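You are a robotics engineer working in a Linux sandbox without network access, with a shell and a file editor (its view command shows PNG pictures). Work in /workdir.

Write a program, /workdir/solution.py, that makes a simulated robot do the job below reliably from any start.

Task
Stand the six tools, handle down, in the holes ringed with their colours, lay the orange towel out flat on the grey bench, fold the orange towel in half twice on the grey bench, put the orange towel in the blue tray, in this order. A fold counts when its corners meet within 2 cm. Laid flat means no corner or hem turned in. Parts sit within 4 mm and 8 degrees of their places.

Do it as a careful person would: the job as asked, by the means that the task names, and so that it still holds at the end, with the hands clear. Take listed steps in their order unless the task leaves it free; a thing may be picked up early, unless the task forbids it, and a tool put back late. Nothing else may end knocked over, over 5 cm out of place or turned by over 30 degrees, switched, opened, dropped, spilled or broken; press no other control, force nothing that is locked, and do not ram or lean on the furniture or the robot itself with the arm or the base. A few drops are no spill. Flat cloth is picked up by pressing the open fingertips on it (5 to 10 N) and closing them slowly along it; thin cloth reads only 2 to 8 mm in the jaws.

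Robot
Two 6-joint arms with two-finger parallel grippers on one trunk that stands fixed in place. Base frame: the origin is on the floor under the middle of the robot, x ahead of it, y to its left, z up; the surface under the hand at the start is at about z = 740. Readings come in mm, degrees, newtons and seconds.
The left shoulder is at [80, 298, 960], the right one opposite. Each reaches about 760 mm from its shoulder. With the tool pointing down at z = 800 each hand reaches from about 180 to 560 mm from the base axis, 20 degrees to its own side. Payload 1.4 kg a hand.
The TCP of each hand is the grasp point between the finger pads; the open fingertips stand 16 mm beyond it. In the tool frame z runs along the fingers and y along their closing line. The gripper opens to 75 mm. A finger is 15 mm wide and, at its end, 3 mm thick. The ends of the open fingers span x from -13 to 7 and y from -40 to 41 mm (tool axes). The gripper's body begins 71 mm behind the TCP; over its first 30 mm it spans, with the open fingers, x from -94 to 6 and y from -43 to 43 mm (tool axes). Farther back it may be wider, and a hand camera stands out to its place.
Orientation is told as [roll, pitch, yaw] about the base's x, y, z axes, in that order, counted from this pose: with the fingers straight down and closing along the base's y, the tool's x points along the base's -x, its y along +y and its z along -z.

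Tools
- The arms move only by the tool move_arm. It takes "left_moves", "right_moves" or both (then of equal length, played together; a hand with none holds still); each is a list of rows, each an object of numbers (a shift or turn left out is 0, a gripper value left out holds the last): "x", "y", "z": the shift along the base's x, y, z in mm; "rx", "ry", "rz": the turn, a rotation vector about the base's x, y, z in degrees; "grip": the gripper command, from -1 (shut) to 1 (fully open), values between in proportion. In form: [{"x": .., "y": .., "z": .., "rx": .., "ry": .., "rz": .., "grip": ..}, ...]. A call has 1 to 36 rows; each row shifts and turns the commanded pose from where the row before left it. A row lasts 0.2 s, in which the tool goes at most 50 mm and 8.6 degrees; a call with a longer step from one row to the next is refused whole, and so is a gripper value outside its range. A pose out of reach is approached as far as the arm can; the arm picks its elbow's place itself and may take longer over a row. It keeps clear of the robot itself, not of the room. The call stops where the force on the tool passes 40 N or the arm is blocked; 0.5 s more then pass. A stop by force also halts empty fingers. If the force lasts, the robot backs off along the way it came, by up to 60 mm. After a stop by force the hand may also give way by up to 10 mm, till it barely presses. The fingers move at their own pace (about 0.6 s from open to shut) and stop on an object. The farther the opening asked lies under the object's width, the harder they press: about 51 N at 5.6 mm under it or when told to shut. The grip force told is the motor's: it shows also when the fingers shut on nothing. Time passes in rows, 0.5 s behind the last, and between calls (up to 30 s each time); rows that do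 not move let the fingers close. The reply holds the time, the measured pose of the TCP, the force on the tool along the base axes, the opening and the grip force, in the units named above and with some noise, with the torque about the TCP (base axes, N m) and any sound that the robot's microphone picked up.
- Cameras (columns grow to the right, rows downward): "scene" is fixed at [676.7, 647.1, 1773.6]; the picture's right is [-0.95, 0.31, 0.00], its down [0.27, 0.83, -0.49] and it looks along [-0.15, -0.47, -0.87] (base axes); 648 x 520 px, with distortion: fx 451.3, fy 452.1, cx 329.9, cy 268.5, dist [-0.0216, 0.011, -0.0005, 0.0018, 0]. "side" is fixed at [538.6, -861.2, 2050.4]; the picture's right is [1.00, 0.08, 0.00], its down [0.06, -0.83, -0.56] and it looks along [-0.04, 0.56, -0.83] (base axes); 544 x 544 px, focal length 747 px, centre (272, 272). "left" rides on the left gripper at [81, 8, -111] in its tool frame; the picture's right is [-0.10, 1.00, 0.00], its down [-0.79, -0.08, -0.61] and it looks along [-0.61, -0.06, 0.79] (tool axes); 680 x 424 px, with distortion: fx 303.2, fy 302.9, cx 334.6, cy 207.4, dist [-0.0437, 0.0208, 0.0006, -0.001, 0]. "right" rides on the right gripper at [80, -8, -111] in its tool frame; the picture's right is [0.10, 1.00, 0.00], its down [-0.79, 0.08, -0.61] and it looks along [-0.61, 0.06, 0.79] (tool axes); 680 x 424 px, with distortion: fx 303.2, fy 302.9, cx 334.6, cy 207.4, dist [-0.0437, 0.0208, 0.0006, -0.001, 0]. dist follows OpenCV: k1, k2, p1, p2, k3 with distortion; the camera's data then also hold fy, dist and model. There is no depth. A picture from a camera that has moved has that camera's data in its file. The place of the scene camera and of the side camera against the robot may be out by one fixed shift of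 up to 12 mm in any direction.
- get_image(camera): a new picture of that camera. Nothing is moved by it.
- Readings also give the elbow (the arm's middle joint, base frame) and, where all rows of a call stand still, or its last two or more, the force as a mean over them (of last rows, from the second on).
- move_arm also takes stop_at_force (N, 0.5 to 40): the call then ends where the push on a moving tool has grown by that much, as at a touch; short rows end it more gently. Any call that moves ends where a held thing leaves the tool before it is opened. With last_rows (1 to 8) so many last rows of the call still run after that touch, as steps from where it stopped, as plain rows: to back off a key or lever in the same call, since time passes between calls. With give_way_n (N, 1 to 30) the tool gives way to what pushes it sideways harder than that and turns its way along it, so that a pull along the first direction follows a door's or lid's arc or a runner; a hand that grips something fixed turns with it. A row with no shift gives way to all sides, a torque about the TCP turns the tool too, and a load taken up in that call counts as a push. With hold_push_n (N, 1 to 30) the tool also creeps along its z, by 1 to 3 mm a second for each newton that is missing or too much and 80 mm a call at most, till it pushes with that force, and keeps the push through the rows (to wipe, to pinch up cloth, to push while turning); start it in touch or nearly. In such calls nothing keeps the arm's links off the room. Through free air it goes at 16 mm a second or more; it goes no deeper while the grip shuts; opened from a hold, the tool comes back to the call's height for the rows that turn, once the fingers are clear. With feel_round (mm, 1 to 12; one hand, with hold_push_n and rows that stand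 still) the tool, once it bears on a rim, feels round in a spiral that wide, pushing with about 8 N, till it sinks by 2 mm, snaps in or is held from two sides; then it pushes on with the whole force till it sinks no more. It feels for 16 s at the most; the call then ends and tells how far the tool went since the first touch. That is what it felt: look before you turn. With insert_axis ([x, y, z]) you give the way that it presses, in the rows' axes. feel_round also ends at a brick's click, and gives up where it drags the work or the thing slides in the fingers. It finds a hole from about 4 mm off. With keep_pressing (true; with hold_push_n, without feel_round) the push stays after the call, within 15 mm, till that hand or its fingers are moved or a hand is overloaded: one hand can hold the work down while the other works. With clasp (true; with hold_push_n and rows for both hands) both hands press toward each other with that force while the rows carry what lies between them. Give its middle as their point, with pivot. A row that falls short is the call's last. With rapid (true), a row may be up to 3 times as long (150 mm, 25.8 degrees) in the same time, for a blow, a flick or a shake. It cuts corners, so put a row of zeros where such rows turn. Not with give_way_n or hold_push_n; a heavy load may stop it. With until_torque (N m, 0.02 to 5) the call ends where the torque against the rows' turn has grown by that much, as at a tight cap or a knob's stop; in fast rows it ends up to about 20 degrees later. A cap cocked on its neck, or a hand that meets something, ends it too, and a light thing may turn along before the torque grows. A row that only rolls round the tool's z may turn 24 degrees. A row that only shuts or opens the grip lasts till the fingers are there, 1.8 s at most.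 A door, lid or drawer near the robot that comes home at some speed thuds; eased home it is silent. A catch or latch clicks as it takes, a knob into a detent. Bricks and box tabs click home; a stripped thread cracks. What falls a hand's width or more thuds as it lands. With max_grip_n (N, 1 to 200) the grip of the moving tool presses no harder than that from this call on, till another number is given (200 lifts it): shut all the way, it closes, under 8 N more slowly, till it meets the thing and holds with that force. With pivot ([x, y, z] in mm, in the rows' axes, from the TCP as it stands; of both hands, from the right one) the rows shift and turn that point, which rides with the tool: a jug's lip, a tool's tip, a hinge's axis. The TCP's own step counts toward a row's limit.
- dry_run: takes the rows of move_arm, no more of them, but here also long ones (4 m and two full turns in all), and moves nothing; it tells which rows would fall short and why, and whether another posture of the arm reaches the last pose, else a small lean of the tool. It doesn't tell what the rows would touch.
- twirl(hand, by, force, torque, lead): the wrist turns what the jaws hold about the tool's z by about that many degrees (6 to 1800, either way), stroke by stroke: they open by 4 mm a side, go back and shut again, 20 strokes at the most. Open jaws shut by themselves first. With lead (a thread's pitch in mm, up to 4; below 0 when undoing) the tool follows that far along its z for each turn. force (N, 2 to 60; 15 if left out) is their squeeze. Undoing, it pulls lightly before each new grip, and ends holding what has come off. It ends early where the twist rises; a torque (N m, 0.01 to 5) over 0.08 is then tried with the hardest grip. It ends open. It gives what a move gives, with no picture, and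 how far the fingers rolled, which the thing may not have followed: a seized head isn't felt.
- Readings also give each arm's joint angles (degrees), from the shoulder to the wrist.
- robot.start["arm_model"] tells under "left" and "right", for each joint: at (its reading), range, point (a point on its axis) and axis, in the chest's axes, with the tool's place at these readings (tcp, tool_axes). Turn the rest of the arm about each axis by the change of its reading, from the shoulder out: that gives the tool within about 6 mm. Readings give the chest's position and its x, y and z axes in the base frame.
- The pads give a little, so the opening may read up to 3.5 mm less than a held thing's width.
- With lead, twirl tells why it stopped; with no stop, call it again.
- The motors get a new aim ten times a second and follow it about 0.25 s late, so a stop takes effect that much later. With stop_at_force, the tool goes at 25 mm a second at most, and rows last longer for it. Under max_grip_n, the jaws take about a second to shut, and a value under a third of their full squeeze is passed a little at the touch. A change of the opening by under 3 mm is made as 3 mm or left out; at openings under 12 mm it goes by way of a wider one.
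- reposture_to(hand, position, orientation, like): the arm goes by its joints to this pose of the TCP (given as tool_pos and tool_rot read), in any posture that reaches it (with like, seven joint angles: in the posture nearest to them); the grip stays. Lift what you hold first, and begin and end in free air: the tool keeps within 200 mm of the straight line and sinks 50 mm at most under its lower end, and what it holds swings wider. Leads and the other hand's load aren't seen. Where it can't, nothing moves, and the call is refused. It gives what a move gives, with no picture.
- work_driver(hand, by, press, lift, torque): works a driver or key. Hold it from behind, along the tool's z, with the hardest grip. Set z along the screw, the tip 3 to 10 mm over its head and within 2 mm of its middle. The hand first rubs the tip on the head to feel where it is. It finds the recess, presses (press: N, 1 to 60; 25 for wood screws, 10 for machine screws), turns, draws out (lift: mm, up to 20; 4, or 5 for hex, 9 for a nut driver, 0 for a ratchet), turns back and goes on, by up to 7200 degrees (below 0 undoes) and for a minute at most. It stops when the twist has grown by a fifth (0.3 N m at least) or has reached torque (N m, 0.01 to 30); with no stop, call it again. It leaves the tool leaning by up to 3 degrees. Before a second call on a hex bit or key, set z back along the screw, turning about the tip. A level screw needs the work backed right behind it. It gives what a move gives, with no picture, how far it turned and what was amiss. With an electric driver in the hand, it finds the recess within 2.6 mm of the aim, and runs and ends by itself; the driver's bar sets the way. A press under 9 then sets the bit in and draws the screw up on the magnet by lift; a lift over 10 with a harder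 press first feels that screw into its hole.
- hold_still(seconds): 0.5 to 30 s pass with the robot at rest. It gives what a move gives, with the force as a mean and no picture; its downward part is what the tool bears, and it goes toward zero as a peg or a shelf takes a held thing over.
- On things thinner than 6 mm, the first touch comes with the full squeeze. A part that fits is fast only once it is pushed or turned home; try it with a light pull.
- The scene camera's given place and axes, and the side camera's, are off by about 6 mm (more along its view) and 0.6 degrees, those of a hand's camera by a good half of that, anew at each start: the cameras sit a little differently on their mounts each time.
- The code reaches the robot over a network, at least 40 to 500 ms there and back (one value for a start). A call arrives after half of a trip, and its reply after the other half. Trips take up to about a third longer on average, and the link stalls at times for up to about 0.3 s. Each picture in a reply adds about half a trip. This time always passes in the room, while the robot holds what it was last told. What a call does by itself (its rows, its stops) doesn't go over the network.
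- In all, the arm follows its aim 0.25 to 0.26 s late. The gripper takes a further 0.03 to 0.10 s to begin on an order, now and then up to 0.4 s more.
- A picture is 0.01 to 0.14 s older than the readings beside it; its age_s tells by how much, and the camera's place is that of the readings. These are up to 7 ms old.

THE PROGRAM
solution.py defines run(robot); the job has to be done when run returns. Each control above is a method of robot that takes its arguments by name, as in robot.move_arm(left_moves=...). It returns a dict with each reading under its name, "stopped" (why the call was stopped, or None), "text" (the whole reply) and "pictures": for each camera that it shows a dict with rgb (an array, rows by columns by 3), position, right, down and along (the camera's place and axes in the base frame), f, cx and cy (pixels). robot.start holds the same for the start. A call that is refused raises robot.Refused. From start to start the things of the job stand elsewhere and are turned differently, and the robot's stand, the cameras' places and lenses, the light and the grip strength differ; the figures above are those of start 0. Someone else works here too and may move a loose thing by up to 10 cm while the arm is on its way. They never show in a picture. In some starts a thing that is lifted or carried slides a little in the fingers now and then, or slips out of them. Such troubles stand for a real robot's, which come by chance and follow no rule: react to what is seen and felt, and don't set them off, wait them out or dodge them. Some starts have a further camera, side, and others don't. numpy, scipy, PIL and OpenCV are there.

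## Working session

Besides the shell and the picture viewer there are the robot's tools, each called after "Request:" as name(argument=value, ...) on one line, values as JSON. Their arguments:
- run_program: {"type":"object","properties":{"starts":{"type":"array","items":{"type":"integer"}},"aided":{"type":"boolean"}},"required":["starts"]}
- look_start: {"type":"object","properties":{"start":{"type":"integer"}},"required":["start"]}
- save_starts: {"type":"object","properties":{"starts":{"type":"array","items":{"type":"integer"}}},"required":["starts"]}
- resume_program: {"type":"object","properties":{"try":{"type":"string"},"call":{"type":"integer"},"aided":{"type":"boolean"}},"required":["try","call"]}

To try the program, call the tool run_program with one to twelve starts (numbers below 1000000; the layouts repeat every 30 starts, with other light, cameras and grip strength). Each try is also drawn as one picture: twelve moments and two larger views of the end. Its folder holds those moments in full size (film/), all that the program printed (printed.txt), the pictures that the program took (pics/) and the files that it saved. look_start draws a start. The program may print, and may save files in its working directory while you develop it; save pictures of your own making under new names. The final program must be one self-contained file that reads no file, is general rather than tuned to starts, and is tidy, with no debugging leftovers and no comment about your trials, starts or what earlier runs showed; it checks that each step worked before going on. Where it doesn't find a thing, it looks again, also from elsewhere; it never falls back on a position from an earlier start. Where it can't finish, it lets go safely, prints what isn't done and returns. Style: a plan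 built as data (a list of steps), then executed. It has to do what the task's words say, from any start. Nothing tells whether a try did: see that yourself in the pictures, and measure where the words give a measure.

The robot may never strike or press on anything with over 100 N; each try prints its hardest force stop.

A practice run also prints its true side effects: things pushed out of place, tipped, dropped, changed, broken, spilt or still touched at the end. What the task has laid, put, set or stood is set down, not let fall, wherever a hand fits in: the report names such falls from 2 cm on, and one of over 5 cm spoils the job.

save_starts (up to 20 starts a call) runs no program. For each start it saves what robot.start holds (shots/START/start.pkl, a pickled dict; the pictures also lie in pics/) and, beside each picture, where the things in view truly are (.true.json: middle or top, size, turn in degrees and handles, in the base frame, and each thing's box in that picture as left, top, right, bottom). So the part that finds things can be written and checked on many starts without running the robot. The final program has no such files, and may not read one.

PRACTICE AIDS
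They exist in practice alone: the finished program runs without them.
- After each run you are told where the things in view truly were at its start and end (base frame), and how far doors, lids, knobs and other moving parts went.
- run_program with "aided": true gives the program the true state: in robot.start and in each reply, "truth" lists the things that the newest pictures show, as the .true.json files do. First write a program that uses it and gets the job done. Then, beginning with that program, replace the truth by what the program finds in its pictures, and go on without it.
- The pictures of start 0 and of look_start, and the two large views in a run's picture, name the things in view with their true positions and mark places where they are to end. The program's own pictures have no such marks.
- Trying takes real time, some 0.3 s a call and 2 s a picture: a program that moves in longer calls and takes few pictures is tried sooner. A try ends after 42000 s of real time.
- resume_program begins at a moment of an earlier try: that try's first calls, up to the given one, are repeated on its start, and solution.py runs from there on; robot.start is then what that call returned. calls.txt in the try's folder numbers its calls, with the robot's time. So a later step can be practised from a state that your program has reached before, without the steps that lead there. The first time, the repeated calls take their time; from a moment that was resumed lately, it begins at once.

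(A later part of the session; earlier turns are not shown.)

```bash
cd /workdir/dev; cat src/74_flatten.py; cat src/70_cloth.py
```

```text
# ---------------------------------------------------------------- laying the towel flat
# Hung by one corner, the towel shows the opposite one; held by both and trailed, it shows the other two.
# Held by a hem and trailed, it lays the opposite hem out clean. Places are given against the workplace.

EDGE_INSET = TIP_DEPTH / np.sqrt(2)
# Throws: how far out and how high the hands are, row by row. They swing the hanging towel out and drop it, so that its end cannot tuck under.
THROW_END = (168, 490), (202, 497), (278, 500), (320, 500), (318, 495), (280, 460), (247, 396), (220, 325), (197, 290)
THROW_FLAPS = [((330, 290), (285, 275), (248, 252), (216, 220), (186, 187), (156, 155), (125, 120)), ((330, 290), (310, 255), (270, 225), (225, 200), (180, 172), (135, 140), (95, 105))]
THROW_NEAR = (298, 422), (290, 431), (216, 427), (138, 434), (135, 435), (188, 371), (209, 297), (216, 236), (222, 213)
THROW_FAR = (180, 420), (235, 426), (320, 432), (375, 430), (375, 420), (345, 385), (310, 315), (275, 245), (230, 195), (195, 170)
TIME_LIMIT = 5400.0  # s, after which the towel is left as it is
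HEM_SPAN = 250.0  # between hands that hold a short hem taut by its corners


def find_towel(scene, views):
    """The towel's footprint in the views or, failing that, as the hands see it from other places."""
    for xy in ((450, -250), (600, -50), (450, 250), (300, 60), (450, -480), None):
        footprint = towel_footprint(views)
        if footprint.box() is not None:
            return footprint
        if xy:
            arm = scene.rig.left if xy[1] > 0 else scene.rig.right
            withdraw(scene.rig)
            views = [look(scene, arm.name)] if look_at(scene.rig, arm, at_height(xy, BENCH), 430) else []
    raise Failure('it is nowhere to be seen')


def peel(scene, corners, layers):
    """Takes the uppermost of so many layers by its corners, each given by its place and the heading outward.

    The fingers pass over the layers under it; they are set lower if they catch nothing, and higher if they catch two."""
    rig, poses, inwards = scene.rig, {}, {}
    kind = VAR.get('peel', 'diag26')
    for arm, (corner, outward) in corners.items():
        top = BENCH + floor_under(scene, at_height(corner, BENCH)) + LAYER * layers + 1
        view = peer(scene, arm, at_height(corner, top), -UP, outward + 180)
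        corner = layer_corners(view, corner, outward, top)[0] if view else corner
        inwards[arm] = outward + 180
        point = at_height(corner, BENCH)
        if kind == 'across':
            point = point + 24 * along(outward + 180 + 45 * arm.side); inwards[arm] -= 45 * arm.side
        if kind == 'top':
            point = point + 22 * along(inwards[arm])
        h = VAR['rng'].choice([-7, -5, -3]) if 'rng' in VAR else -5
        poses[arm] = raised(reach_tip(scene, arm, Tip(point, inwards[arm], 0)), LAYER * layers + h)
        LOG('  PEEL', kind, layers, arm.name, corner, outward, h, yaw_of(poses[arm][1]), CORNERS())
    follow = {'diag8': 8, 'top': 0}.get(kind, 24)
    travel(scene, {arm: raised(pose, 45) for arm, pose in poses.items()}, dict.fromkeys(poses, TIP_OPENING), rest=0)
    todo = poses
    for n in range(5):
        pinch(rig, {arm: (pose, shifted(pose, follow * along(inwards[arm]))) for arm, pose in todo.items()}, TIP_OPENING, 0.3)
        LOG('  PEELED', n, *[x for arm, pose in todo.items() for x in (arm.name, tips_of(pose)[2] - BENCH, tips_of(arm.pose)[2] - BENCH, arm.width)], CORNERS())
        missed = {arm: pose for arm, pose in todo.items() if not 1 < arm.width < ONE_LAYER}
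        todo = {arm: raised(pose, 3 if is_holding(arm) else -3) for arm, pose in missed.items()}
        if not missed or n == 4:
            break
        rig.move({arm: [raised(pose, 4)] for arm, pose in missed.items()}, speed=50, openings=dict.fromkeys(missed, TIP_OPENING), rest=2)
    carry_cloth(scene, {arm: [(tips_of(arm.pose) + 45 * UP + 20 * along(inwards[arm]), pose[1])] for arm, pose in poses.items()})
    if 'rng' in VAR: rig.look(next(iter(poses)).name)
    LOG('  LIFTED', *[x for arm in poses for x in (arm.name, tips_of(arm.pose), arm.width)], CORNERS())
    for arm, pose in poses.items():
        note_hold(scene, arm, pose, inwards[arm])


def unfold(scene):
    """Takes the halved towel by the corners of its upper layer, and throws it open."""
    yaw, scene.open_side = frame_yaw(scene.towel), None
    peel(scene, {arm: (scene.towel[OWN_CORNERS[arm.name][1]], yaw + 45 * arm.side) for arm in scene.rig.arms.values()}, 2)
    lay_near(scene, 160)


def pick_up(scene, footprint):
    """Takes the towel by a tip or, if it lies folded or tips have not served, by its upper layer; returns the hand that has it."""
    rig, middle = scene.rig, at_height(footprint.cells.mean(0), BENCH)
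    ends = [footprint.end_toward(a) for a in range(0, 360, 45)] + footprint.tips()
    within = [Tip(end.point + 50 * along(end.inward), end.inward, SHAPELESS) for end in ends]
    scene.pickups += 1
    open_side, scene.open_side = scene.open_side, None
    if open_side is not None and footprint.is_packet():
        peel(scene, {rig.right: (footprint.end_toward(open_side).point, open_side)}, 4 if footprint.area < 0.4 * TOWEL_LENGTH * TOWEL_WIDTH else 2)
        return rig.right
    layered = open_side is not None or scene.pickups % 4 == 0 or footprint.is_packet()
    toward = 0.5 * layered * along(-45) if open_side is None else 1.5 * along(open_side)
    for tips in [ends] * (not layered) + [within, [Tip(middle, a, SHAPELESS) for a in range(0, 360, 90)]]:
        options = [(tip_pose(scene, arm, tip)[0] + 400 * tip.flaw - 0.6 * length(tip.point - middle) + 60 * (arm is rig.left)
                    - (tip.point - middle) @ toward, arm, tip) for tip in tips for arm in (rig.right, rig.left)]
        _, arm, tip = min(options, key=lambda option: option[0])
        try:
            take_tip(scene, arm, tip)
            return arm
        except Failure as failure:
            LOG('TROUBLE', failure, CORNERS())
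            put_down(scene)
            travel(scene, {arm: rest_pose(arm)})
    raise Failure('neither hand gets hold of the towel')


def throw(scene, ways, rows):
    """Plays a throw; ways turns its rows into the hands' ways."""
    draw(scene, ways(rows[:1]), speed=110, rest=6)
    LOG('  hang', *[arm.width for arm in scene.rig.arms.values()], CORNERS())
    t = _STATE['t']
    draw(scene, ways(rows[1:]), speed=None)
    LOG('  thrown', _STATE['t'] - t, len(rows), *[tips_of(arm.pose) - at_height(scene.workplace, BENCH) for arm in ways(rows)], CORNERS())


def side_by_side(scene, y, gap, inward, rows):
    """Both hands' ways through these distances and heights; the cloth runs from the right hand in the inward heading, and mirrored from the left."""
    return {arm: [((x, y + arm.side * gap / 2, height), -inward * arm.side) for x, height in rows] for arm in scene.rig.arms.values()}


def stretch(scene):
    """Lifts the towel with both hands and draws them apart until it is taut; returns how far apart they are then."""
    def span():
        return length(tips_of(scene.rig.left.pose) - tips_of(scene.rig.right.pose))

    draw(scene, side_by_side(scene, -25, np.clip(span(), 215, 380), 90, [(200, 200), (270, 300)]), rest=0)
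    for gap in (285, 380, 470):
        if gap > span() + 30:
            draw(scene, side_by_side(scene, -25, gap, 90, [(270, 300)]), speed=70, rest=2)
            LOG('  stretch', gap, span(), *[x for arm in scene.rig.arms.values() for x in (arm.width, arm.force)], CORNERS())
            if span() < gap - 18:
                break
    return span()


def trail(scene, arm):
    """Lets the towel hang from one hand and trails it on the bench; returns its end or, if that hung short, its cleanest tip."""
    other, inward = scene.rig.other(arm), -40 * arm.side

    def ways(rows):
        return {arm: [(np.array([25, 170 * arm.side, height]) + out * along(inward), inward) for out, height in rows]}

    travel(scene, {other: rest_pose(other)}, rest=0)
    draw(scene, ways([(230, 250), (THROW_END[0][0], 440)]), speed=150, rest=0)
    throw(scene, ways, THROW_END)
    draw(scene, ways([(0, 190)]))
    views = overview(scene, [other])
    DUMP('trail', views)
    footprint, hand = towel_footprint(views), at_height(tips_of(arm.pose), BENCH)
    tips = [footprint.end_toward(inward)]
    LOG('  trail', tips_of(arm.pose), *tips[0], length(tips[0].point - hand), CORNERS())
    if length(tips[0].point - hand) < 300:
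        tips += [tip for tip in footprint.tips() if length(tip.point - hand) > 130 and tip_pose(scene, other, tip)[0] < 120]
    return min(tips, key=lambda tip: 700 * tip.flaw - length(tip.point - hand))


def take_diagonal(scene, footprint):
    """Takes the towel by a tip, and then by its end, hand over hand, until they hold opposite corners; returns how far apart these are."""
    arm = pick_up(scene, footprint)
    for _ in range(4):
        other = scene.rig.other(arm)
        take_tip(scene, other, trail(scene, arm))
        span = stretch(scene)
        if span > 385:
            return span
        let_go(scene, {arm: [np.array([0, -10 * arm.side, 0]), np.array([0, 50 * arm.side, 50])]}, 50)
        arm = other
    raise Failure('the towel does not hang out')


def trade_corner(scene, span):
    """Trails the towel by its diagonal; the hand that is farther from the free corner then takes that one, which puts a short hem between the hands."""
    rig, middle = scene.rig, at_height((scene.workplace[0] + 215, 0), BENCH)
    for _ in range(3):
        flaps = VAR['rng'].integers(2) if 'rng' in VAR else 0
        throw(scene, partial(side_by_side, scene, -25, span - 8, 90), THROW_FLAPS[flaps])
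        draw(scene, side_by_side(scene, -scene.workplace[1], span - 15, 90, [(55, 75)]), speed=110, rest=3)
        views = [look(scene, name) for name in [*SIDES, *rig.fixed]]
        DUMP('tips', views)
        footprint = towel_footprint(views)
        tips = [tip for tip in footprint.tips() if length(tip.point - middle) < 190] + [footprint.end_toward(0, middle)]
        tip = min(tips, key=lambda tip: 400 * tip.flaw - tip.point[0])
        LOG('  flaps', flaps, scene.workplace, [(t.point[:2].astype(int).tolist(), round(float(t.flaw), 2)) for t in tips], CORNERS())
        if tip.flaw < 0.3 and tip.point[0] > middle[0] - 10:
            break
    arm = max(rig.arms.values(), key=lambda arm: length(tips_of(arm.pose) - tip.point))
    carry(scene, {arm: [(at_height(scene.workplace + [110, 135 * arm.side], BENCH + 30), hand_axes(yaw_of(arm.pose[1])))]}, speed=110)
    let_go(scene, {arm: [8 * UP, 110 * UP]}, 45)
    take_tip(scene, arm, tip)


def near_hem(scene, footprint):
    """The left and the right tip of a short hem that lies toward the robot and in reach, or None."""
    rig, found = scene.rig, []
    tips = [tip for tip in footprint.tips() if tip.flaw < 0.4] + [footprint.end_toward(a) for a in (135, -135)]
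    for left in tips:
        for right in tips:
            span, run = length(left.point - right.point), heading(right.point - left.point)
            angles = wrap(np.array([left.inward - run, run + 180 - right.inward]))
            if 235 < span < 325 and abs(wrap(run + 90)) < 40 and abs(angles - 45).max() < 40:
                cost = max(tip_pose(scene, rig.left, left)[0], tip_pose(scene, rig.right, right)[0])
                LOG('  hem', left.point, right.point, span, angles, left.flaw, right.flaw, cost, footprint.area)
                found += [(left.flaw + right.flaw + (abs(span - 292) + abs(angles - 45).sum()) / 100, left, right)] * bool(cost < 150)
    return min(found, key=lambda hem: hem[0])[1:] if found and footprint.area > 0.58 * TOWEL_LENGTH * TOWEL_WIDTH else None


def lay_near(scene, inward):
    """Throws the towel toward the robot by the held hem, so that the other hem lies clean and near."""
    ways = partial(side_by_side, scene, -25, HEM_SPAN, inward)
    draw(scene, ways([(230, 200), (THROW_NEAR[0][0], 380)]), rest=0)
    throw(scene, ways, THROW_NEAR)
    draw(scene, ways([(335, 190), (335, 35)]))
    LOG('  AWAY', 2, scene.workplace, CORNERS())
    let_go(scene, dict.fromkeys(scene.rig.arms.values(), [8 * UP, 110 * UP]), 50)


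def lay_far(scene):
    """Throws the towel out by the held hem, and draws it flat toward the robot."""
    ways = partial(side_by_side, scene, -4, HEM_SPAN, 20)
    draw(scene, ways([(171, 200), (THROW_FAR[0][0], 380)]), rest=0)
    throw(scene, ways, THROW_FAR)
    draw(scene, side_by_side(scene, -4, HEM_SPAN, 45, [(EDGE_INSET + 55, 45), (EDGE_INSET, 10)]), speed=90, rest=2)
    LOG('  TOWARD', 3, scene.workplace, CORNERS())
    let_go(scene, {arm: [np.array([-3, 3 * arm.side, 6]), np.array([-12, 12 * arm.side, 70])] for arm in scene.rig.arms.values()}, 40)


def smooth(scene):
    """Strokes that end of the spread towel outward which is farther from where it should lie."""
    rig, corners = scene.rig, scene.towel
    shifts = rectangle(scene.workplace + [TOWEL_LENGTH / 2 - 2, 0], 0, (TOWEL_LENGTH / 2 + 8, TOWEL_WIDTH / 2 + 2)) - corners
    shifts[:, 0] = [min(shifts[0, 0], -3), min(shifts[1, 0], -3), max(shifts[2, 0], 3), max(shifts[3, 0], 3)]
    strokes = {}
    for arm, k in zip((rig.left, rig.right), max(([0, 1], [3, 2]), key=lambda end: length(shifts[end]).max())):
        inward, across = unit(corners[3 - k] - corners[k]), unit(corners[k ^ 1] - corners[k])
        points, shift = corners[k] + 35 * across + np.outer(np.arange(40, 200, 5), inward), shifts[k] * min(1, 65 / length(shifts[k]))
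        point = points[(length(points + shift - arm_base(arm.side)[:2]) < SLIDE_REACH).argmax()]
        ends = [at_height(p, BENCH + LAYER) for p in (point, point + shift)]
        R = free_pose(scene, arm, max(ends, key=lambda p: length(p - arm_base(arm.side))), hand_axes(heading(ends[0] - arm_base(arm.side)) - 35 * arm.side), 0)[1]
        strokes[arm] = [(p, R) for p in ends]
    LOG('  SMOOTH', 'near' if k == 1 else 'far', *[x[0][:2] for s in strokes.values() for x in s], CORNERS())
    slide(scene, strokes)


def lies_flat(scene, views):
    """Whether the towel lies flat, and on the workplace."""
    return lies_as(FLAT, scene, views) and length(scene.towel[:2].mean(0) - scene.workplace) < 35 and abs(frame_yaw(scene.towel)) < 6


def lay_flat(scene):
    """Spreads the towel out on the workplace, whatever state it is in.

    A spread towel is smoothed and a near hem is thrown out; if that does not do, the towel is turned end for end, and at last taken up anew."""
    arms, hems, strokes = list(scene.rig.arms.values()), 0, 0
    while scene.rig.time < TIME_LIMIT:
        views = make_room(scene)
        if lies_flat(scene, views):
            scene.open_side = None
            return
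        LOG('UNFLAT', REPORT())
        footprint = find_towel(scene, views)
        strokes = strokes + 1 if strokes < 4 and lies_as(SPREAD, scene, views) and length(scene.towel[:2].mean(0) - scene.workplace) < 90 else 0
        scene.tray_touched = True
        try:
            if strokes:
                smooth(scene)
                continue
            if scene.open_side is not None and lies_as(DOUBLED, scene, views):
                unfold(scene)
                continue
            hem = near_hem(scene, footprint) if hems < 7 else None
            hems = hems + 1 if hem else 0
            if not hem:
                trade_corner(scene, take_diagonal(scene, footprint))
                lay_near(scene, 160)
            elif all([take_tip(scene, arm, tip) for arm, tip in zip(arms, hem)]) and hems % 4:
                lay_far(scene)
            else:
                lay_near(scene, 20)
        except TROUBLES as failure:
            print('Taking the towel up again: %s.' % failure)
            LOG('TROUBLE', failure, CORNERS(), '' if isinstance(failure, Failure) else traceback.format_exc())
            put_down(scene)
    raise Failure('it does not come to lie flat')


# ---------------------------------------------------------------- handling cloth

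# A tip is pinched along its middle line, with the outer finger on the bench beside it.
TIP_OPENING, TIP_DEPTH = 60.0, 47.0
SLIDE_REACH = 612.0
ONE_LAYER = 5.6  # the most that a single layer reads in the jaws


def rub(rig, grips, opening, widths, force):
    """Presses the fingertips down while they go through these widths; from the opening to the last width, each hand goes from its first pose to its second."""
    aims = {}
    for arm, grip in grips.items():
        track = [arm.joints_for(raised(pose_between(*grip, (w - opening) / (widths[-1] - opening)), 1)) for w in np.append(widths[0], widths)]
        aims[arm] = [a + arm.lean_for(q, -(force + 0.3 * (k % 2)) * UP) for k, (a, q) in enumerate(zip(arm.aims(track), track))]
    return rig.play(aims, dict.fromkeys(grips, [None, None, *widths[1:]]), rest=3)


def pinch(rig, grips, opening, force=4.0):
    """Presses the open fingertips on the cloth, closes them slowly along it, and tells whether they hold some.

    grips gives each arm's poses in touch with the bench, as it begins to close and as it ends."""
    poses = {arm: pose for arm, (pose, _) in grips.items()}
    rig.move({arm: [raised(pose, 24)] for arm, pose in poses.items()}, speed=110, openings=dict.fromkeys(grips, opening), rest=2)
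    rig.settle({arm: raised(pose, 24) for arm, pose in poses.items()}, 1.6, 16 * UP, (1, 1, 0.3), tries=3)
    rig.move({arm: [raised(pose, 3)] for arm, pose in poses.items()}, speed=45, rest=1)
    LOG('  low', *[x for arm, pose in poses.items() for x in (tips_of(arm.pose) - tips_of(pose), arm.force)])
    for _ in range(3):
        if rub(rig, grips, opening, np.append(np.linspace(min(max(arm.width for arm in grips), opening), 13, 9), 0), force):
            break
    LOG('  shut', *[x for arm, (_, pose) in grips.items() for x in (tips_of(arm.pose) - tips_of(pose), arm.force, arm.width)], CORNERS())
    return all(map(is_holding, grips))


def slide(scene, strokes, force=1.5):
    """Presses the shut fingertips lightly on the cloth and slides them; strokes lists each hand's points, with the axes that it should have there."""
    rig, stages = scene.rig, []
    poses = {arm: tips_at(*strokes[arm][0]) if arm in strokes else arm.pose for arm in rig.arms.values()}
    for places in zip(*strokes.values()):
        poses = free_poses(scene, dict(zip(strokes, places)), poses)
        stages.append({arm: poses[arm] for arm in strokes})
    LOG('   stages', {arm.name[0]: ' '.join('%d/%d/%d/%d' % (yaw_of(p[1]), np.degrees(np.arccos(np.clip(-p[1][2, 2], -1, 1))), arm.slack(p), scene.room(arm, p, 0, s.get(rig.other(arm)))) for s in stages for p in [s[arm]]) for arm in strokes})
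    first, last = stages[0], stages[-1]
    travel(scene, {arm: raised(pose, 32) for arm, pose in first.items()}, dict.fromkeys(first, 0), rest=2)
    rig.settle({arm: raised(pose, 24) for arm, pose in first.items()}, 3.0, 16 * UP, (1, 1, 0.3), tries=2)
    rig.move({arm: [raised(pose, -2)] for arm, pose in first.items()}, speed=45, rest=3, push=-force * UP)
    LOG('  pressed', force, *[x for arm, pose in first.items() for x in (arm.name[0], tips_of(arm.pose) - tips_of(pose), arm.force)], CORNERS())
    offsets = {arm: tips_of(arm.pose) - tips_of(pose) for arm, pose in first.items()}
    leads = dict.fromkeys(first, np.zeros(3))
    for stage in stages[1:] + [last] * 5:
        rig.move({arm: [(p + offsets[arm] + leads[arm], R)] for arm, (p, R) in stage.items()}, speed=45, rest=2, push=-force * UP)
        misses = {arm: at_height(tips_of(pose) + offsets[arm] - tips_of(arm.pose), 0) for arm, pose in stage.items()}
        LOG('  slid', *[x for arm in stage for x in (arm.name[0], 'miss', tips_of(stage[arm]) + offsets[arm] - tips_of(arm.pose), arm.force)], CORNERS())
        if stage is last:
            misses = {arm: miss for arm, miss in misses.items() if miss @ unit(strokes[arm][-1][0] - strokes[arm][-2][0]) > 3}
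        if not misses:
            break
        leads.update({arm: leads[arm] + miss * min(1.2 if stage is last else 0.7, 9 / length(miss)) for arm, miss in misses.items()})
    rig.move({arm: [raised(arm.pose, 45)] for arm in first}, speed=80, rest=0)


def check_holding(arms):
    for arm in arms:
        if not is_holding(arm):
            raise Failure('the towel is not in the %s hand' % arm.name)


def carry_cloth(scene, ways, speed=130.0, rest=1):
    done = carry(scene, ways, speed, rest)
    check_holding(ways)
    if not done:
        raise Failure('the arms were stopped: %s' % scene.rig.stopped)


def draw(scene, ways, speed=130.0, rest=1):
    """Takes held tips through points, each given against the workplace with the heading in which the cloth runs from the hand."""
    origin = at_height(scene.workplace, BENCH)
    carry_cloth(scene, {arm: [(origin + point, rz(inward) @ scene.holds[arm]) for point, inward in way] for arm, way in ways.items()}, speed, rest)


def let_go(scene, ways, opening):
    """Opens the hands while they take their first step, and moves them on; ways lists each hand's shifts from where it is."""
    rig = scene.rig
    poses = {arm: arm.pose for arm in ways}
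    rig.move({arm: [shifted(poses[arm], way[0])] for arm, way in ways.items()}, speed=60, openings=dict.fromkeys(ways, opening), rest=3)
    carry(scene, {arm: [(tips_of(poses[arm]) + shift, poses[arm][1]) for shift in way[1:]] for arm, way in ways.items()}, speed=90, rest=0)


def tip_pose(scene, arm, tip):
    """The cost and pose for pinching a tip, best with the hand's front toward its own side of the cloth, and never across the tray's wall."""
    point = tip.point + (TIP_DEPTH - TIP_OPENING / 2) * along(tip.inward) + floor_under(scene, tip.point) * UP
    swerves = [swerve for swerve in (*range(-50, 51, 10), *range(130, 231, 10))
               if scene.tray.gap(point + np.outer(np.linspace(-36, 36, 9), along(tip.inward + swerve))).min() > 14]
    options = [(abs(wrap(swerve, 180)) + 30 * (swerve > 90) + 0.4 * abs(lean), tips_at(point, hand_axes(tip.inward + 90 * arm.side + swerve, lean)))
               for swerve in swerves for lean in (0, 8, 16, 22, 28, 33, 38, 43, -8, -16)]
    return cheapest(scene, arm, options, TIP_OPENING, scene.rig.other(arm).pose, (0, 70))


def floor_under(scene, point):
    """The height above the bench of what lies under a point."""
    on_board = (abs(scene.board.to_local(point)[:2]) < BOARD_HALF).all()
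    return BOARD_TOP if on_board else TRAY_FLOOR * (abs(scene.tray.to_local(point)[:2]) < TRAY_HALF).all()


def reach_tip(scene, arm, tip):
    cost, pose = tip_pose(scene, arm, tip)
    if cost > 160:
        raise Failure('the %s hand cannot get at the towel' % arm.name)
    return pose


def sight_tip(scene, arm, tip):
    """Takes the open hand over a tip, and returns the tip as the hand sees it from there."""
    first = tip
    for _ in range(3):
        travel(scene, {arm: raised(reach_tip(scene, arm, tip), 70)}, {arm: TIP_OPENING}, rest=4)
        if tip.flaw == SHAPELESS:
            break
        view = look(scene, arm.name)
        DUMP('tip', [view])
        footprint, sought = towel_footprint([view]), tip
        tip = footprint.tip_near(sought.point, 35) or footprint.end_toward(first.inward + 180, first.point, 0.6)
        LOG('  tip', arm.name, *sought, 'seen', *tip, CORNERS())
        if length(tip.point - sought.point) < 40:
            break
    return tip


def note_hold(scene, arm, pose, inward):
    scene.holds[arm] = hand_axes(90 * arm.side + wrap(yaw_of(pose[1]) - inward + 90, 180))


def take_tip(scene, arm, tip):
    """Pinches a tip, harder if the first pinch misses, and lifts it a little; tells whether it was a clean corner."""
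    for force in (2.5 if tip.flaw == SHAPELESS else 4.0, 8.0):
        tip = sight_tip(scene, arm, tip)
        pose = reach_tip(scene, arm, tip)
        if length(turn_of(pose[1] @ arm.pose[1].T)) > 25:
            travel(scene, {arm: raised(pose, 70)}, rest=0)
        if pinch(scene.rig, {arm: (pose, shifted(pose, 8 * along(tip.inward)))}, TIP_OPENING, force):
            carry(scene, {arm: [(tips_of(pose) + 45 * UP + 20 * along(tip.inward), pose[1])]})
            if is_holding(arm):
                break
        LOG('TROUBLE missed', CORNERS())
    check_holding([arm])
    note_hold(scene, arm, pose, tip.inward)
    return tip.flaw < 0.3 and arm.width < ONE_LAYER


def put_down(scene):
    """Lets go of any cloth; if it is lifted, it is first hung over the middle of the bench and lowered there or, failing that, where it is."""
    rig = scene.rig
    arms = [arm for arm in rig.arms.values() if is_holding(arm)]
    if not arms:
        return
    both, ways = len(arms) == 2, {}
    for arm in arms:
        place, R = at_height(scene.workplace + [205, 135 * arm.side * both], BENCH + 30), hand_axes(yaw_of(arm.pose[1]))
        ways[arm] = [(place + (270 if both else 400) * UP, R), (place, R)]
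    try:
        if max(tips_of(arm.pose)[2] for arm in arms) > BENCH + 35:
            if not both:
                travel(scene, {rig.other(arms[0]): rest_pose(rig.other(arms[0]))}, rest=0)
            carry(scene, ways, speed=110)
        let_go(scene, dict.fromkeys(arms, [8 * UP, 110 * UP]), 45)
    except Failure as failure:
        LOG('TROUBLE put down', failure)
        drops = {arm: next((drop for drop in range(5, 500, 5) if scene.room(arm, raised(arm.pose, -drop), 45) < 20), 5) - 5 for arm in arms}
        rig.move({arm: [raised(arm.pose, -drop)] for arm, drop in drops.items()}, speed=80)
        rig.grip(arms, [45] * 3)
```

```bash
cd /workdir/dev; cat src/65_reach.py; cat devlib.py; cat ed.py
```

```text
# ---------------------------------------------------------------- choosing poses and ways that are clear

ROOM_WANTED, SLACK_WANTED = 9.0, 7.0


def tips_at(point, R):
    """The pose in which the ends of the fingers are at this point, with their lowest corner at its height."""
    return point - 16 * R[:, 2] + 7 * abs(R[2, 0]) * UP, R


def tips_of(pose):
    return pose[0] - tips_at(np.zeros(3), pose[1])[0]


def yaw_of(R):
    """The heading that the hand has once it is set upright."""
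    return wrap(heading((swing_onto(R[:, 2], -UP) @ R)[:, 1]) - 90)


def cheapest(scene, arm, options, opening, other, lifts=(0,), but=None):
    """The cost and pose of the best of the options (cost, pose); want of reach or room, at each of the lifts, adds to the cost."""
    best = (np.inf, None)
    for cost, pose in sorted(options, key=lambda option: option[0]):
        if cost >= best[0]:
            break
        cost += 10 * max(SLACK_WANTED - min(arm.slack(raised(pose, lift)) for lift in lifts), 0) ** 1.5 + 6 * max(abs(arm.joints_for(pose)[4]) - 55, 0)
        if cost < best[0]:
            cost += 6 * max(ROOM_WANTED - min(scene.room(arm, raised(pose, lift), opening, other, but) for lift in lifts), 0) ** 1.5
            best = min(best, (cost, pose), key=lambda b: b[0])
    return best


def nearest_pose(scene, arm, point, R, opening, other=None, last=None, most_change=180):
    """The cost and pose with the fingertips at the point that is turned least from R, and from the last one, yet in reach and clear."""
    out, options = heading(point - arm_base(arm.side)), []
    for lean in range(-16, 90, 8):
        for roll in (0, -15, 15, -30, 30):
            tilt = turn(roll * along(out)) @ turn(-lean * along(out + 90))
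            for swerve in range(-90, 91, 15):
                axes = tilt @ rz(swerve) @ R
                change = 0 if last is None else np.degrees(np.arccos(np.clip((np.trace(axes @ last.T) - 1) / 2, -1, 1)))
                options.append((abs(swerve) + 0.5 * abs(lean) + 0.8 * abs(roll) + 0.3 * change + 4 * max(change - most_change, 0), tips_at(point, axes)))
    return cheapest(scene, arm, options, opening, other)


def free_pose(scene, arm, *wish):
    cost, pose = nearest_pose(scene, arm, *wish)
    if cost > 400:
        raise Failure('the %s hand has no room or reach there' % arm.name)
    return pose


def find_way(scene, goals, openings):
    """The room to spare and the waypoints of a way that is high and wide enough to be clear."""
    rig = scene.rig
    widths = {arm: max(arm.width, openings.get(arm, 0)) for arm in goals}
    best = (-np.inf, None)
    for height, apart in ((70, 0), (70, 50), (130, 0), (130, 60), (200, 0), (200, 100), (270, 0), (270, 140)):
        paths = {arm: [] for arm in goals}
        for arm, goal in goals.items():
            other = rig.other(arm)
            for pose, beside in ((arm.pose, other.pose), (goal, goals.get(other, other.pose))):
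                tips = tips_of(pose)
                away = apart * along(heading(tips - tips_of(beside))) * (length(tips - tips_of(beside)) < 350)
                paths[arm].append(nearest_pose(scene, arm, at_height(tips + away, max(tips[2], BENCH + height)), pose[1], widths[arm])[1])
            paths[arm].append(goal)
        poses = {arm: [forward(arm.side, arm.true_joints(q)) for q in track] for arm, track in rig.tracks(paths, 160, straight=False).items()}
        rooms = [min(scene.room(arm, poses[arm][k], widths[arm], poses[rig.other(arm)][k] if len(goals) > 1 else rig.other(arm).pose) for arm in goals)
                 for k in range(len(next(iter(poses.values()))))]
        best = max(best, (min(rooms) - min(rooms[0], rooms[-1], 2 * ROOM_WANTED), paths), key=lambda b: b[0])
        if best[0] > -3:
            break
    LOG('   travel', height, apart, best[0], min(rooms))
    return best


def travel(scene, goals, openings=None, rest=3):
    """Takes hands to their goals; if there is no clear way, empty hands first go to their rest, one after the other."""
    rig, openings = scene.rig, openings or {}
    spare, paths = find_way(scene, goals, openings)
    idle = [arm for arm in rig.arms.values() if not is_holding(arm)]
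    while spare < -12 and idle:
        ways = {arm: find_way(scene, {arm: rest_pose(arm)}, {}) for arm in idle}
        arm = max(idle, key=lambda arm: ways[arm][0])
        idle.remove(arm)
        rig.move(ways[arm][1], straight=False, rest=2)
        spare, paths = find_way(scene, goals, openings)
    if spare < -25:
        raise Failure('there is no clear way for the arms')
    arrived = rig.move(paths, straight=False, openings=openings, rest=rest)
    if not arrived and 'held thing left' in rig.stopped:
        arrived = rig.move(find_way(scene, goals, openings)[1], straight=False, openings=openings, rest=rest)
    if not arrived or rest and any(length(arm.pose[0] - goal[0]) > 70 for arm, goal in goals.items()):
        raise Failure('an arm does not get through')


def free_poses(scene, places, last, most_change=180):
    """Free poses for hands that are to be at their places at the same time; last gives both hands' poses before."""
    poses = dict(last)
    for checked in (False, True) if len(places) > 1 else (True,):
        for arm, place in places.items():
            poses[arm] = free_pose(scene, arm, *place, arm.width, poses[scene.rig.other(arm)] if checked else None, last[arm][1], most_change)
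    return poses


def carry(scene, ways, speed=130.0, rest=1):
    """Takes the fingertips straight through points, each with the axes that the hand should have there."""
    rig = scene.rig
    last = {arm: arm.pose for arm in rig.arms.values()}
    ways = {arm: [(tips_of(arm.pose), arm.pose[1])] + way for arm, way in ways.items()}
    paths = {arm: [] for arm in ways}
    for k in range(1, len(next(iter(ways.values())))):
        steps = 1 + bool(speed) * int(max(max(length(way[k][0] - way[k - 1][0]) / 110, length(turn_of(way[k][1] @ way[k - 1][1].T)) / 40) for way in ways.values()))
        for share in np.arange(1, steps + 1) / steps:
            last = free_poses(scene, {arm: pose_between(way[k - 1], way[k], share) for arm, way in ways.items()}, last, 180 if speed else 17)
            for arm in ways:
                paths[arm].append(last[arm])
    LOG('   carry', {arm.name[0]: ' '.join('%d/%d/%d/%d' % (yaw_of(p[1]), np.degrees(np.arccos(np.clip(-p[1][2, 2], -1, 1))), arm.slack(p), scene.room(arm, p, arm.width, paths[rig.other(arm)][k] if len(paths) > 1 else None)) for k, p in enumerate(path)) for arm, path in paths.items()})
    return rig.move(paths, speed, rest=rest)


# ======== development helpers (not part of the final program)
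import copy, os, pickle, time, traceback
np.set_printoptions(precision=1, suppress=True, linewidth=220)
_STATE = dict(t=0.0, calls=0, truth={}, n=0)
def LOG(*a):
    with open('log.txt', 'a') as f:
        print('%6.1f #%d' % (_STATE['t'], _STATE['calls']), *[round(float(x), 2) if isinstance(x, (float, np.floating)) else x for x in a], file=f)
def SAVE(name, image):
    _STATE['n'] += 1
    cv2.imwrite('d%03d_%s.png' % (_STATE['n'], name), np.ascontiguousarray(image[..., ::-1]) if image.ndim == 3 else image)
def DUMP(name, thing):
    _STATE['n'] += 1
    pickle.dump(thing, open('d%03d_%s.pkl' % (_STATE['n'], name), 'wb'))
def TRUTH(name):
    return _STATE['truth'].get(name)
def ALIAS():
    import sys, types
    m = types.ModuleType('<run_path>'); m.__dict__.update(globals()); sys.modules['<run_path>'] = m
def _slim(self):
    d = dict(self.__dict__); d.pop('lab', None); d['free'] = d['free'].astype(np.uint8); return d
def _fat(self, d):
    self.__dict__.update(d); self.free = self.free.astype(np.float32); self.lab = cv2.cvtColor(self.rgb.astype(np.float32) / 255, cv2.COLOR_RGB2Lab)
View.__getstate__, View.__setstate__ = _slim, _fat
class Spy:
    def __init__(self, robot):
        ALIAS()
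        self._r = robot; self.start = robot.start; self.Refused = robot.Refused
        self._see(robot.start)
    def _see(self, r):
        _STATE['t'] = r.get('t', _STATE['t'])
        for o in r.get('truth', []):
            if 'top' in o: _STATE.setdefault('places', {})[o['name']] = o
            if 'centre' in o: _STATE['truth'][o['name']] = o
        odd = {k: v for k, v in r.items() if not any(s in k for s in ('tool_', 'ft_force', 'torque', 'gripper_', 'joint angles', 'elbow', 'chest', 'truth', 'pictures', 'text', 'arm_model', 'joints allow', 'mean force', 'taken', 'stops so far', 'stopped in')) and k != 't' and v}
        if odd: LOG('  REPLY', odd)
    def __getattr__(self, name):
        def call(**k):
            r = getattr(self._r, name)(**k)
            _STATE['calls'] += 1
            self._see(r)
            return r
        return call
def CHECKPOINT(tag, scene, *things):
    robot, scene.rig.robot = scene.rig.robot, None
    pickle.dump((scene, things), open('cp_%d.pkl' % _STATE['calls'], 'wb'))
    scene.rig.robot = robot
    LOG('checkpoint', tag)
def RESTORE(robot, path):
    scene, things = pickle.load(open(path, 'rb'))
    scene.rig.robot = robot
    if getattr(scene, 'tray', None) is None:
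        scene.tray = None
    _STATE['calls'] = int(path.split('_')[-1][:-4])
    return (scene, *things)
def TOWEL():
    o = TRUTH('orange towel')
    return np.array(o['own_corners'])
def SNAP(rig, tag, names=None):
    views = [rig.look(n) for n in (names or rig.fixed)]
    DUMP(tag, views)
    o = TRUTH('orange towel') or {}
    LOG('SNAP', _STATE['n'], tag, np.array(o.get('own_corners', [])).astype(int).tolist(), o.get('lies_open'), o.get('top_z'), {k: v for k, v in o.items() if k not in ('name', 'centre', 'corners', 'own_corners', 'lies_open', 'top_z', 'box')})
    return views
def TRUE_TRAY(scene):
    o = TRUTH('blue tray') or _STATE['places']['blue tray']
    scene.tray = Tray(level_pose(o.get('centre', o.get('top')), wrap(o['yaw'] + 90, 180)))
def P(*a): return np.array(a, float)
def two(rig, a, b, Ra, Rb):
    return {rig.left: (np.array(a, float), Ra), rig.right: (np.array(b, float), Rb)}
def go(rig, *steps, **k):
    LOG('   slack', [[round(a.slack(p)) for a, p in poses.items()] for poses in steps])
    rig.move({a: [poses[a] for poses in steps] for a in steps[0]}, **k)
def VARIANT(base, variants):
    "the variant for this try, by the number of its folder"
    import glob
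    n = max(int(os.path.basename(d)[:3]) for d in glob.glob('/workdir/runs/[0-9]*'))
    LOG('VARIANT', n, os.getcwd(), variants[(n - base) % len(variants)])
    return variants[(n - base) % len(variants)]
def CORNERS():
    o = TRUTH('orange towel') or {}
    return '| %s %s' % (str(np.array(o.get('own_corners', [])).astype(int).tolist()).replace(' ', ''), o.get('lies_open'))
VAR = {}
def REPORT():
    o = TRUTH('orange towel'); t = TRUTH('blue tray')
    if not o: return ''
    c = np.array(o['own_corners']); d = cdist(c[:, :2], c[:, :2]); order = c[:, 2].argsort()
    return 'open %s top %s pairs %s by height %s tray %s' % (o.get('lies_open'), o.get('top_z'), d[np.triu_indices(4, 1)].round(), (c[order] - c[order[0]] * [1, 1, 0]).astype(int).tolist(), t and (t['centre'], t['yaw']))
def AUTORESTORE(robot):
    import glob, re
    best = (1e9, None)
    for log in glob.glob('/workdir/runs/*/log.txt'):
        for t, n in re.findall(r'([\d.]+) #(\d+) checkpoint', open(log).read()):
            path = os.path.dirname(log) + '/cp_%s.pkl' % n
            if abs(float(t) - robot.start['t']) < 1.5 and os.path.exists(path):
                s, _ = pickle.load(open(path, 'rb'))
                d = sum(length(forward(a.side, a.q)[0] - robot.start[a.name + '_tool_pos']) for a in s.rig.arms.values()) + abs(float(t) - robot.start['t'])
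                best = min(best, (d, path))
    out = RESTORE(robot, best[1])
    LOG('restored', best)
    for a in out[0].rig.arms.values():
        a.read(robot.start)
    return out
def ORDER():
    "truth indices: A1 (lower, left), A2 (upper, left), B1 (lower, right), B2 (upper, right) of the halved towel"
    if not TRUTH('orange towel'): return
    c = TOWEL(); o = c[:, 0].argsort(); held, free = o[:2], o[2:]
    held = held[np.argsort(-c[held, 1])]; free = free[np.argsort(-c[free, 1])]
    VAR['order'] = [free[0], held[0], free[1], held[1]]
class _Rows(np.ndarray):
    def __str__(self): return '| ' + str(np.asarray(self).round(1).tolist()).replace(' ', '')
def STACK():
    return (TOWEL()[VAR['order']] if 'order' in VAR else np.zeros((4, 3))).view(_Rows)
def sub(f,a,b,n=1):
    f='/workdir/dev/src/'+f if '/' not in f else f
    s=open(f).read(); assert a in s,(f,a); open(f,'w').write(s.replace(a,b) if n==0 else s.replace(a,b,n))
def cut(f,a,b,new):
    "replace from the start of a up to (not including) b; b=None: to the end"
    f='/workdir/dev/src/'+f if '/' not in f else f
    s=open(f).read(); i=s.index(a); j=len(s) if b is None else s.index(b,i+1); open(f,'w').write(s[:i]+new+s[j:])
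```

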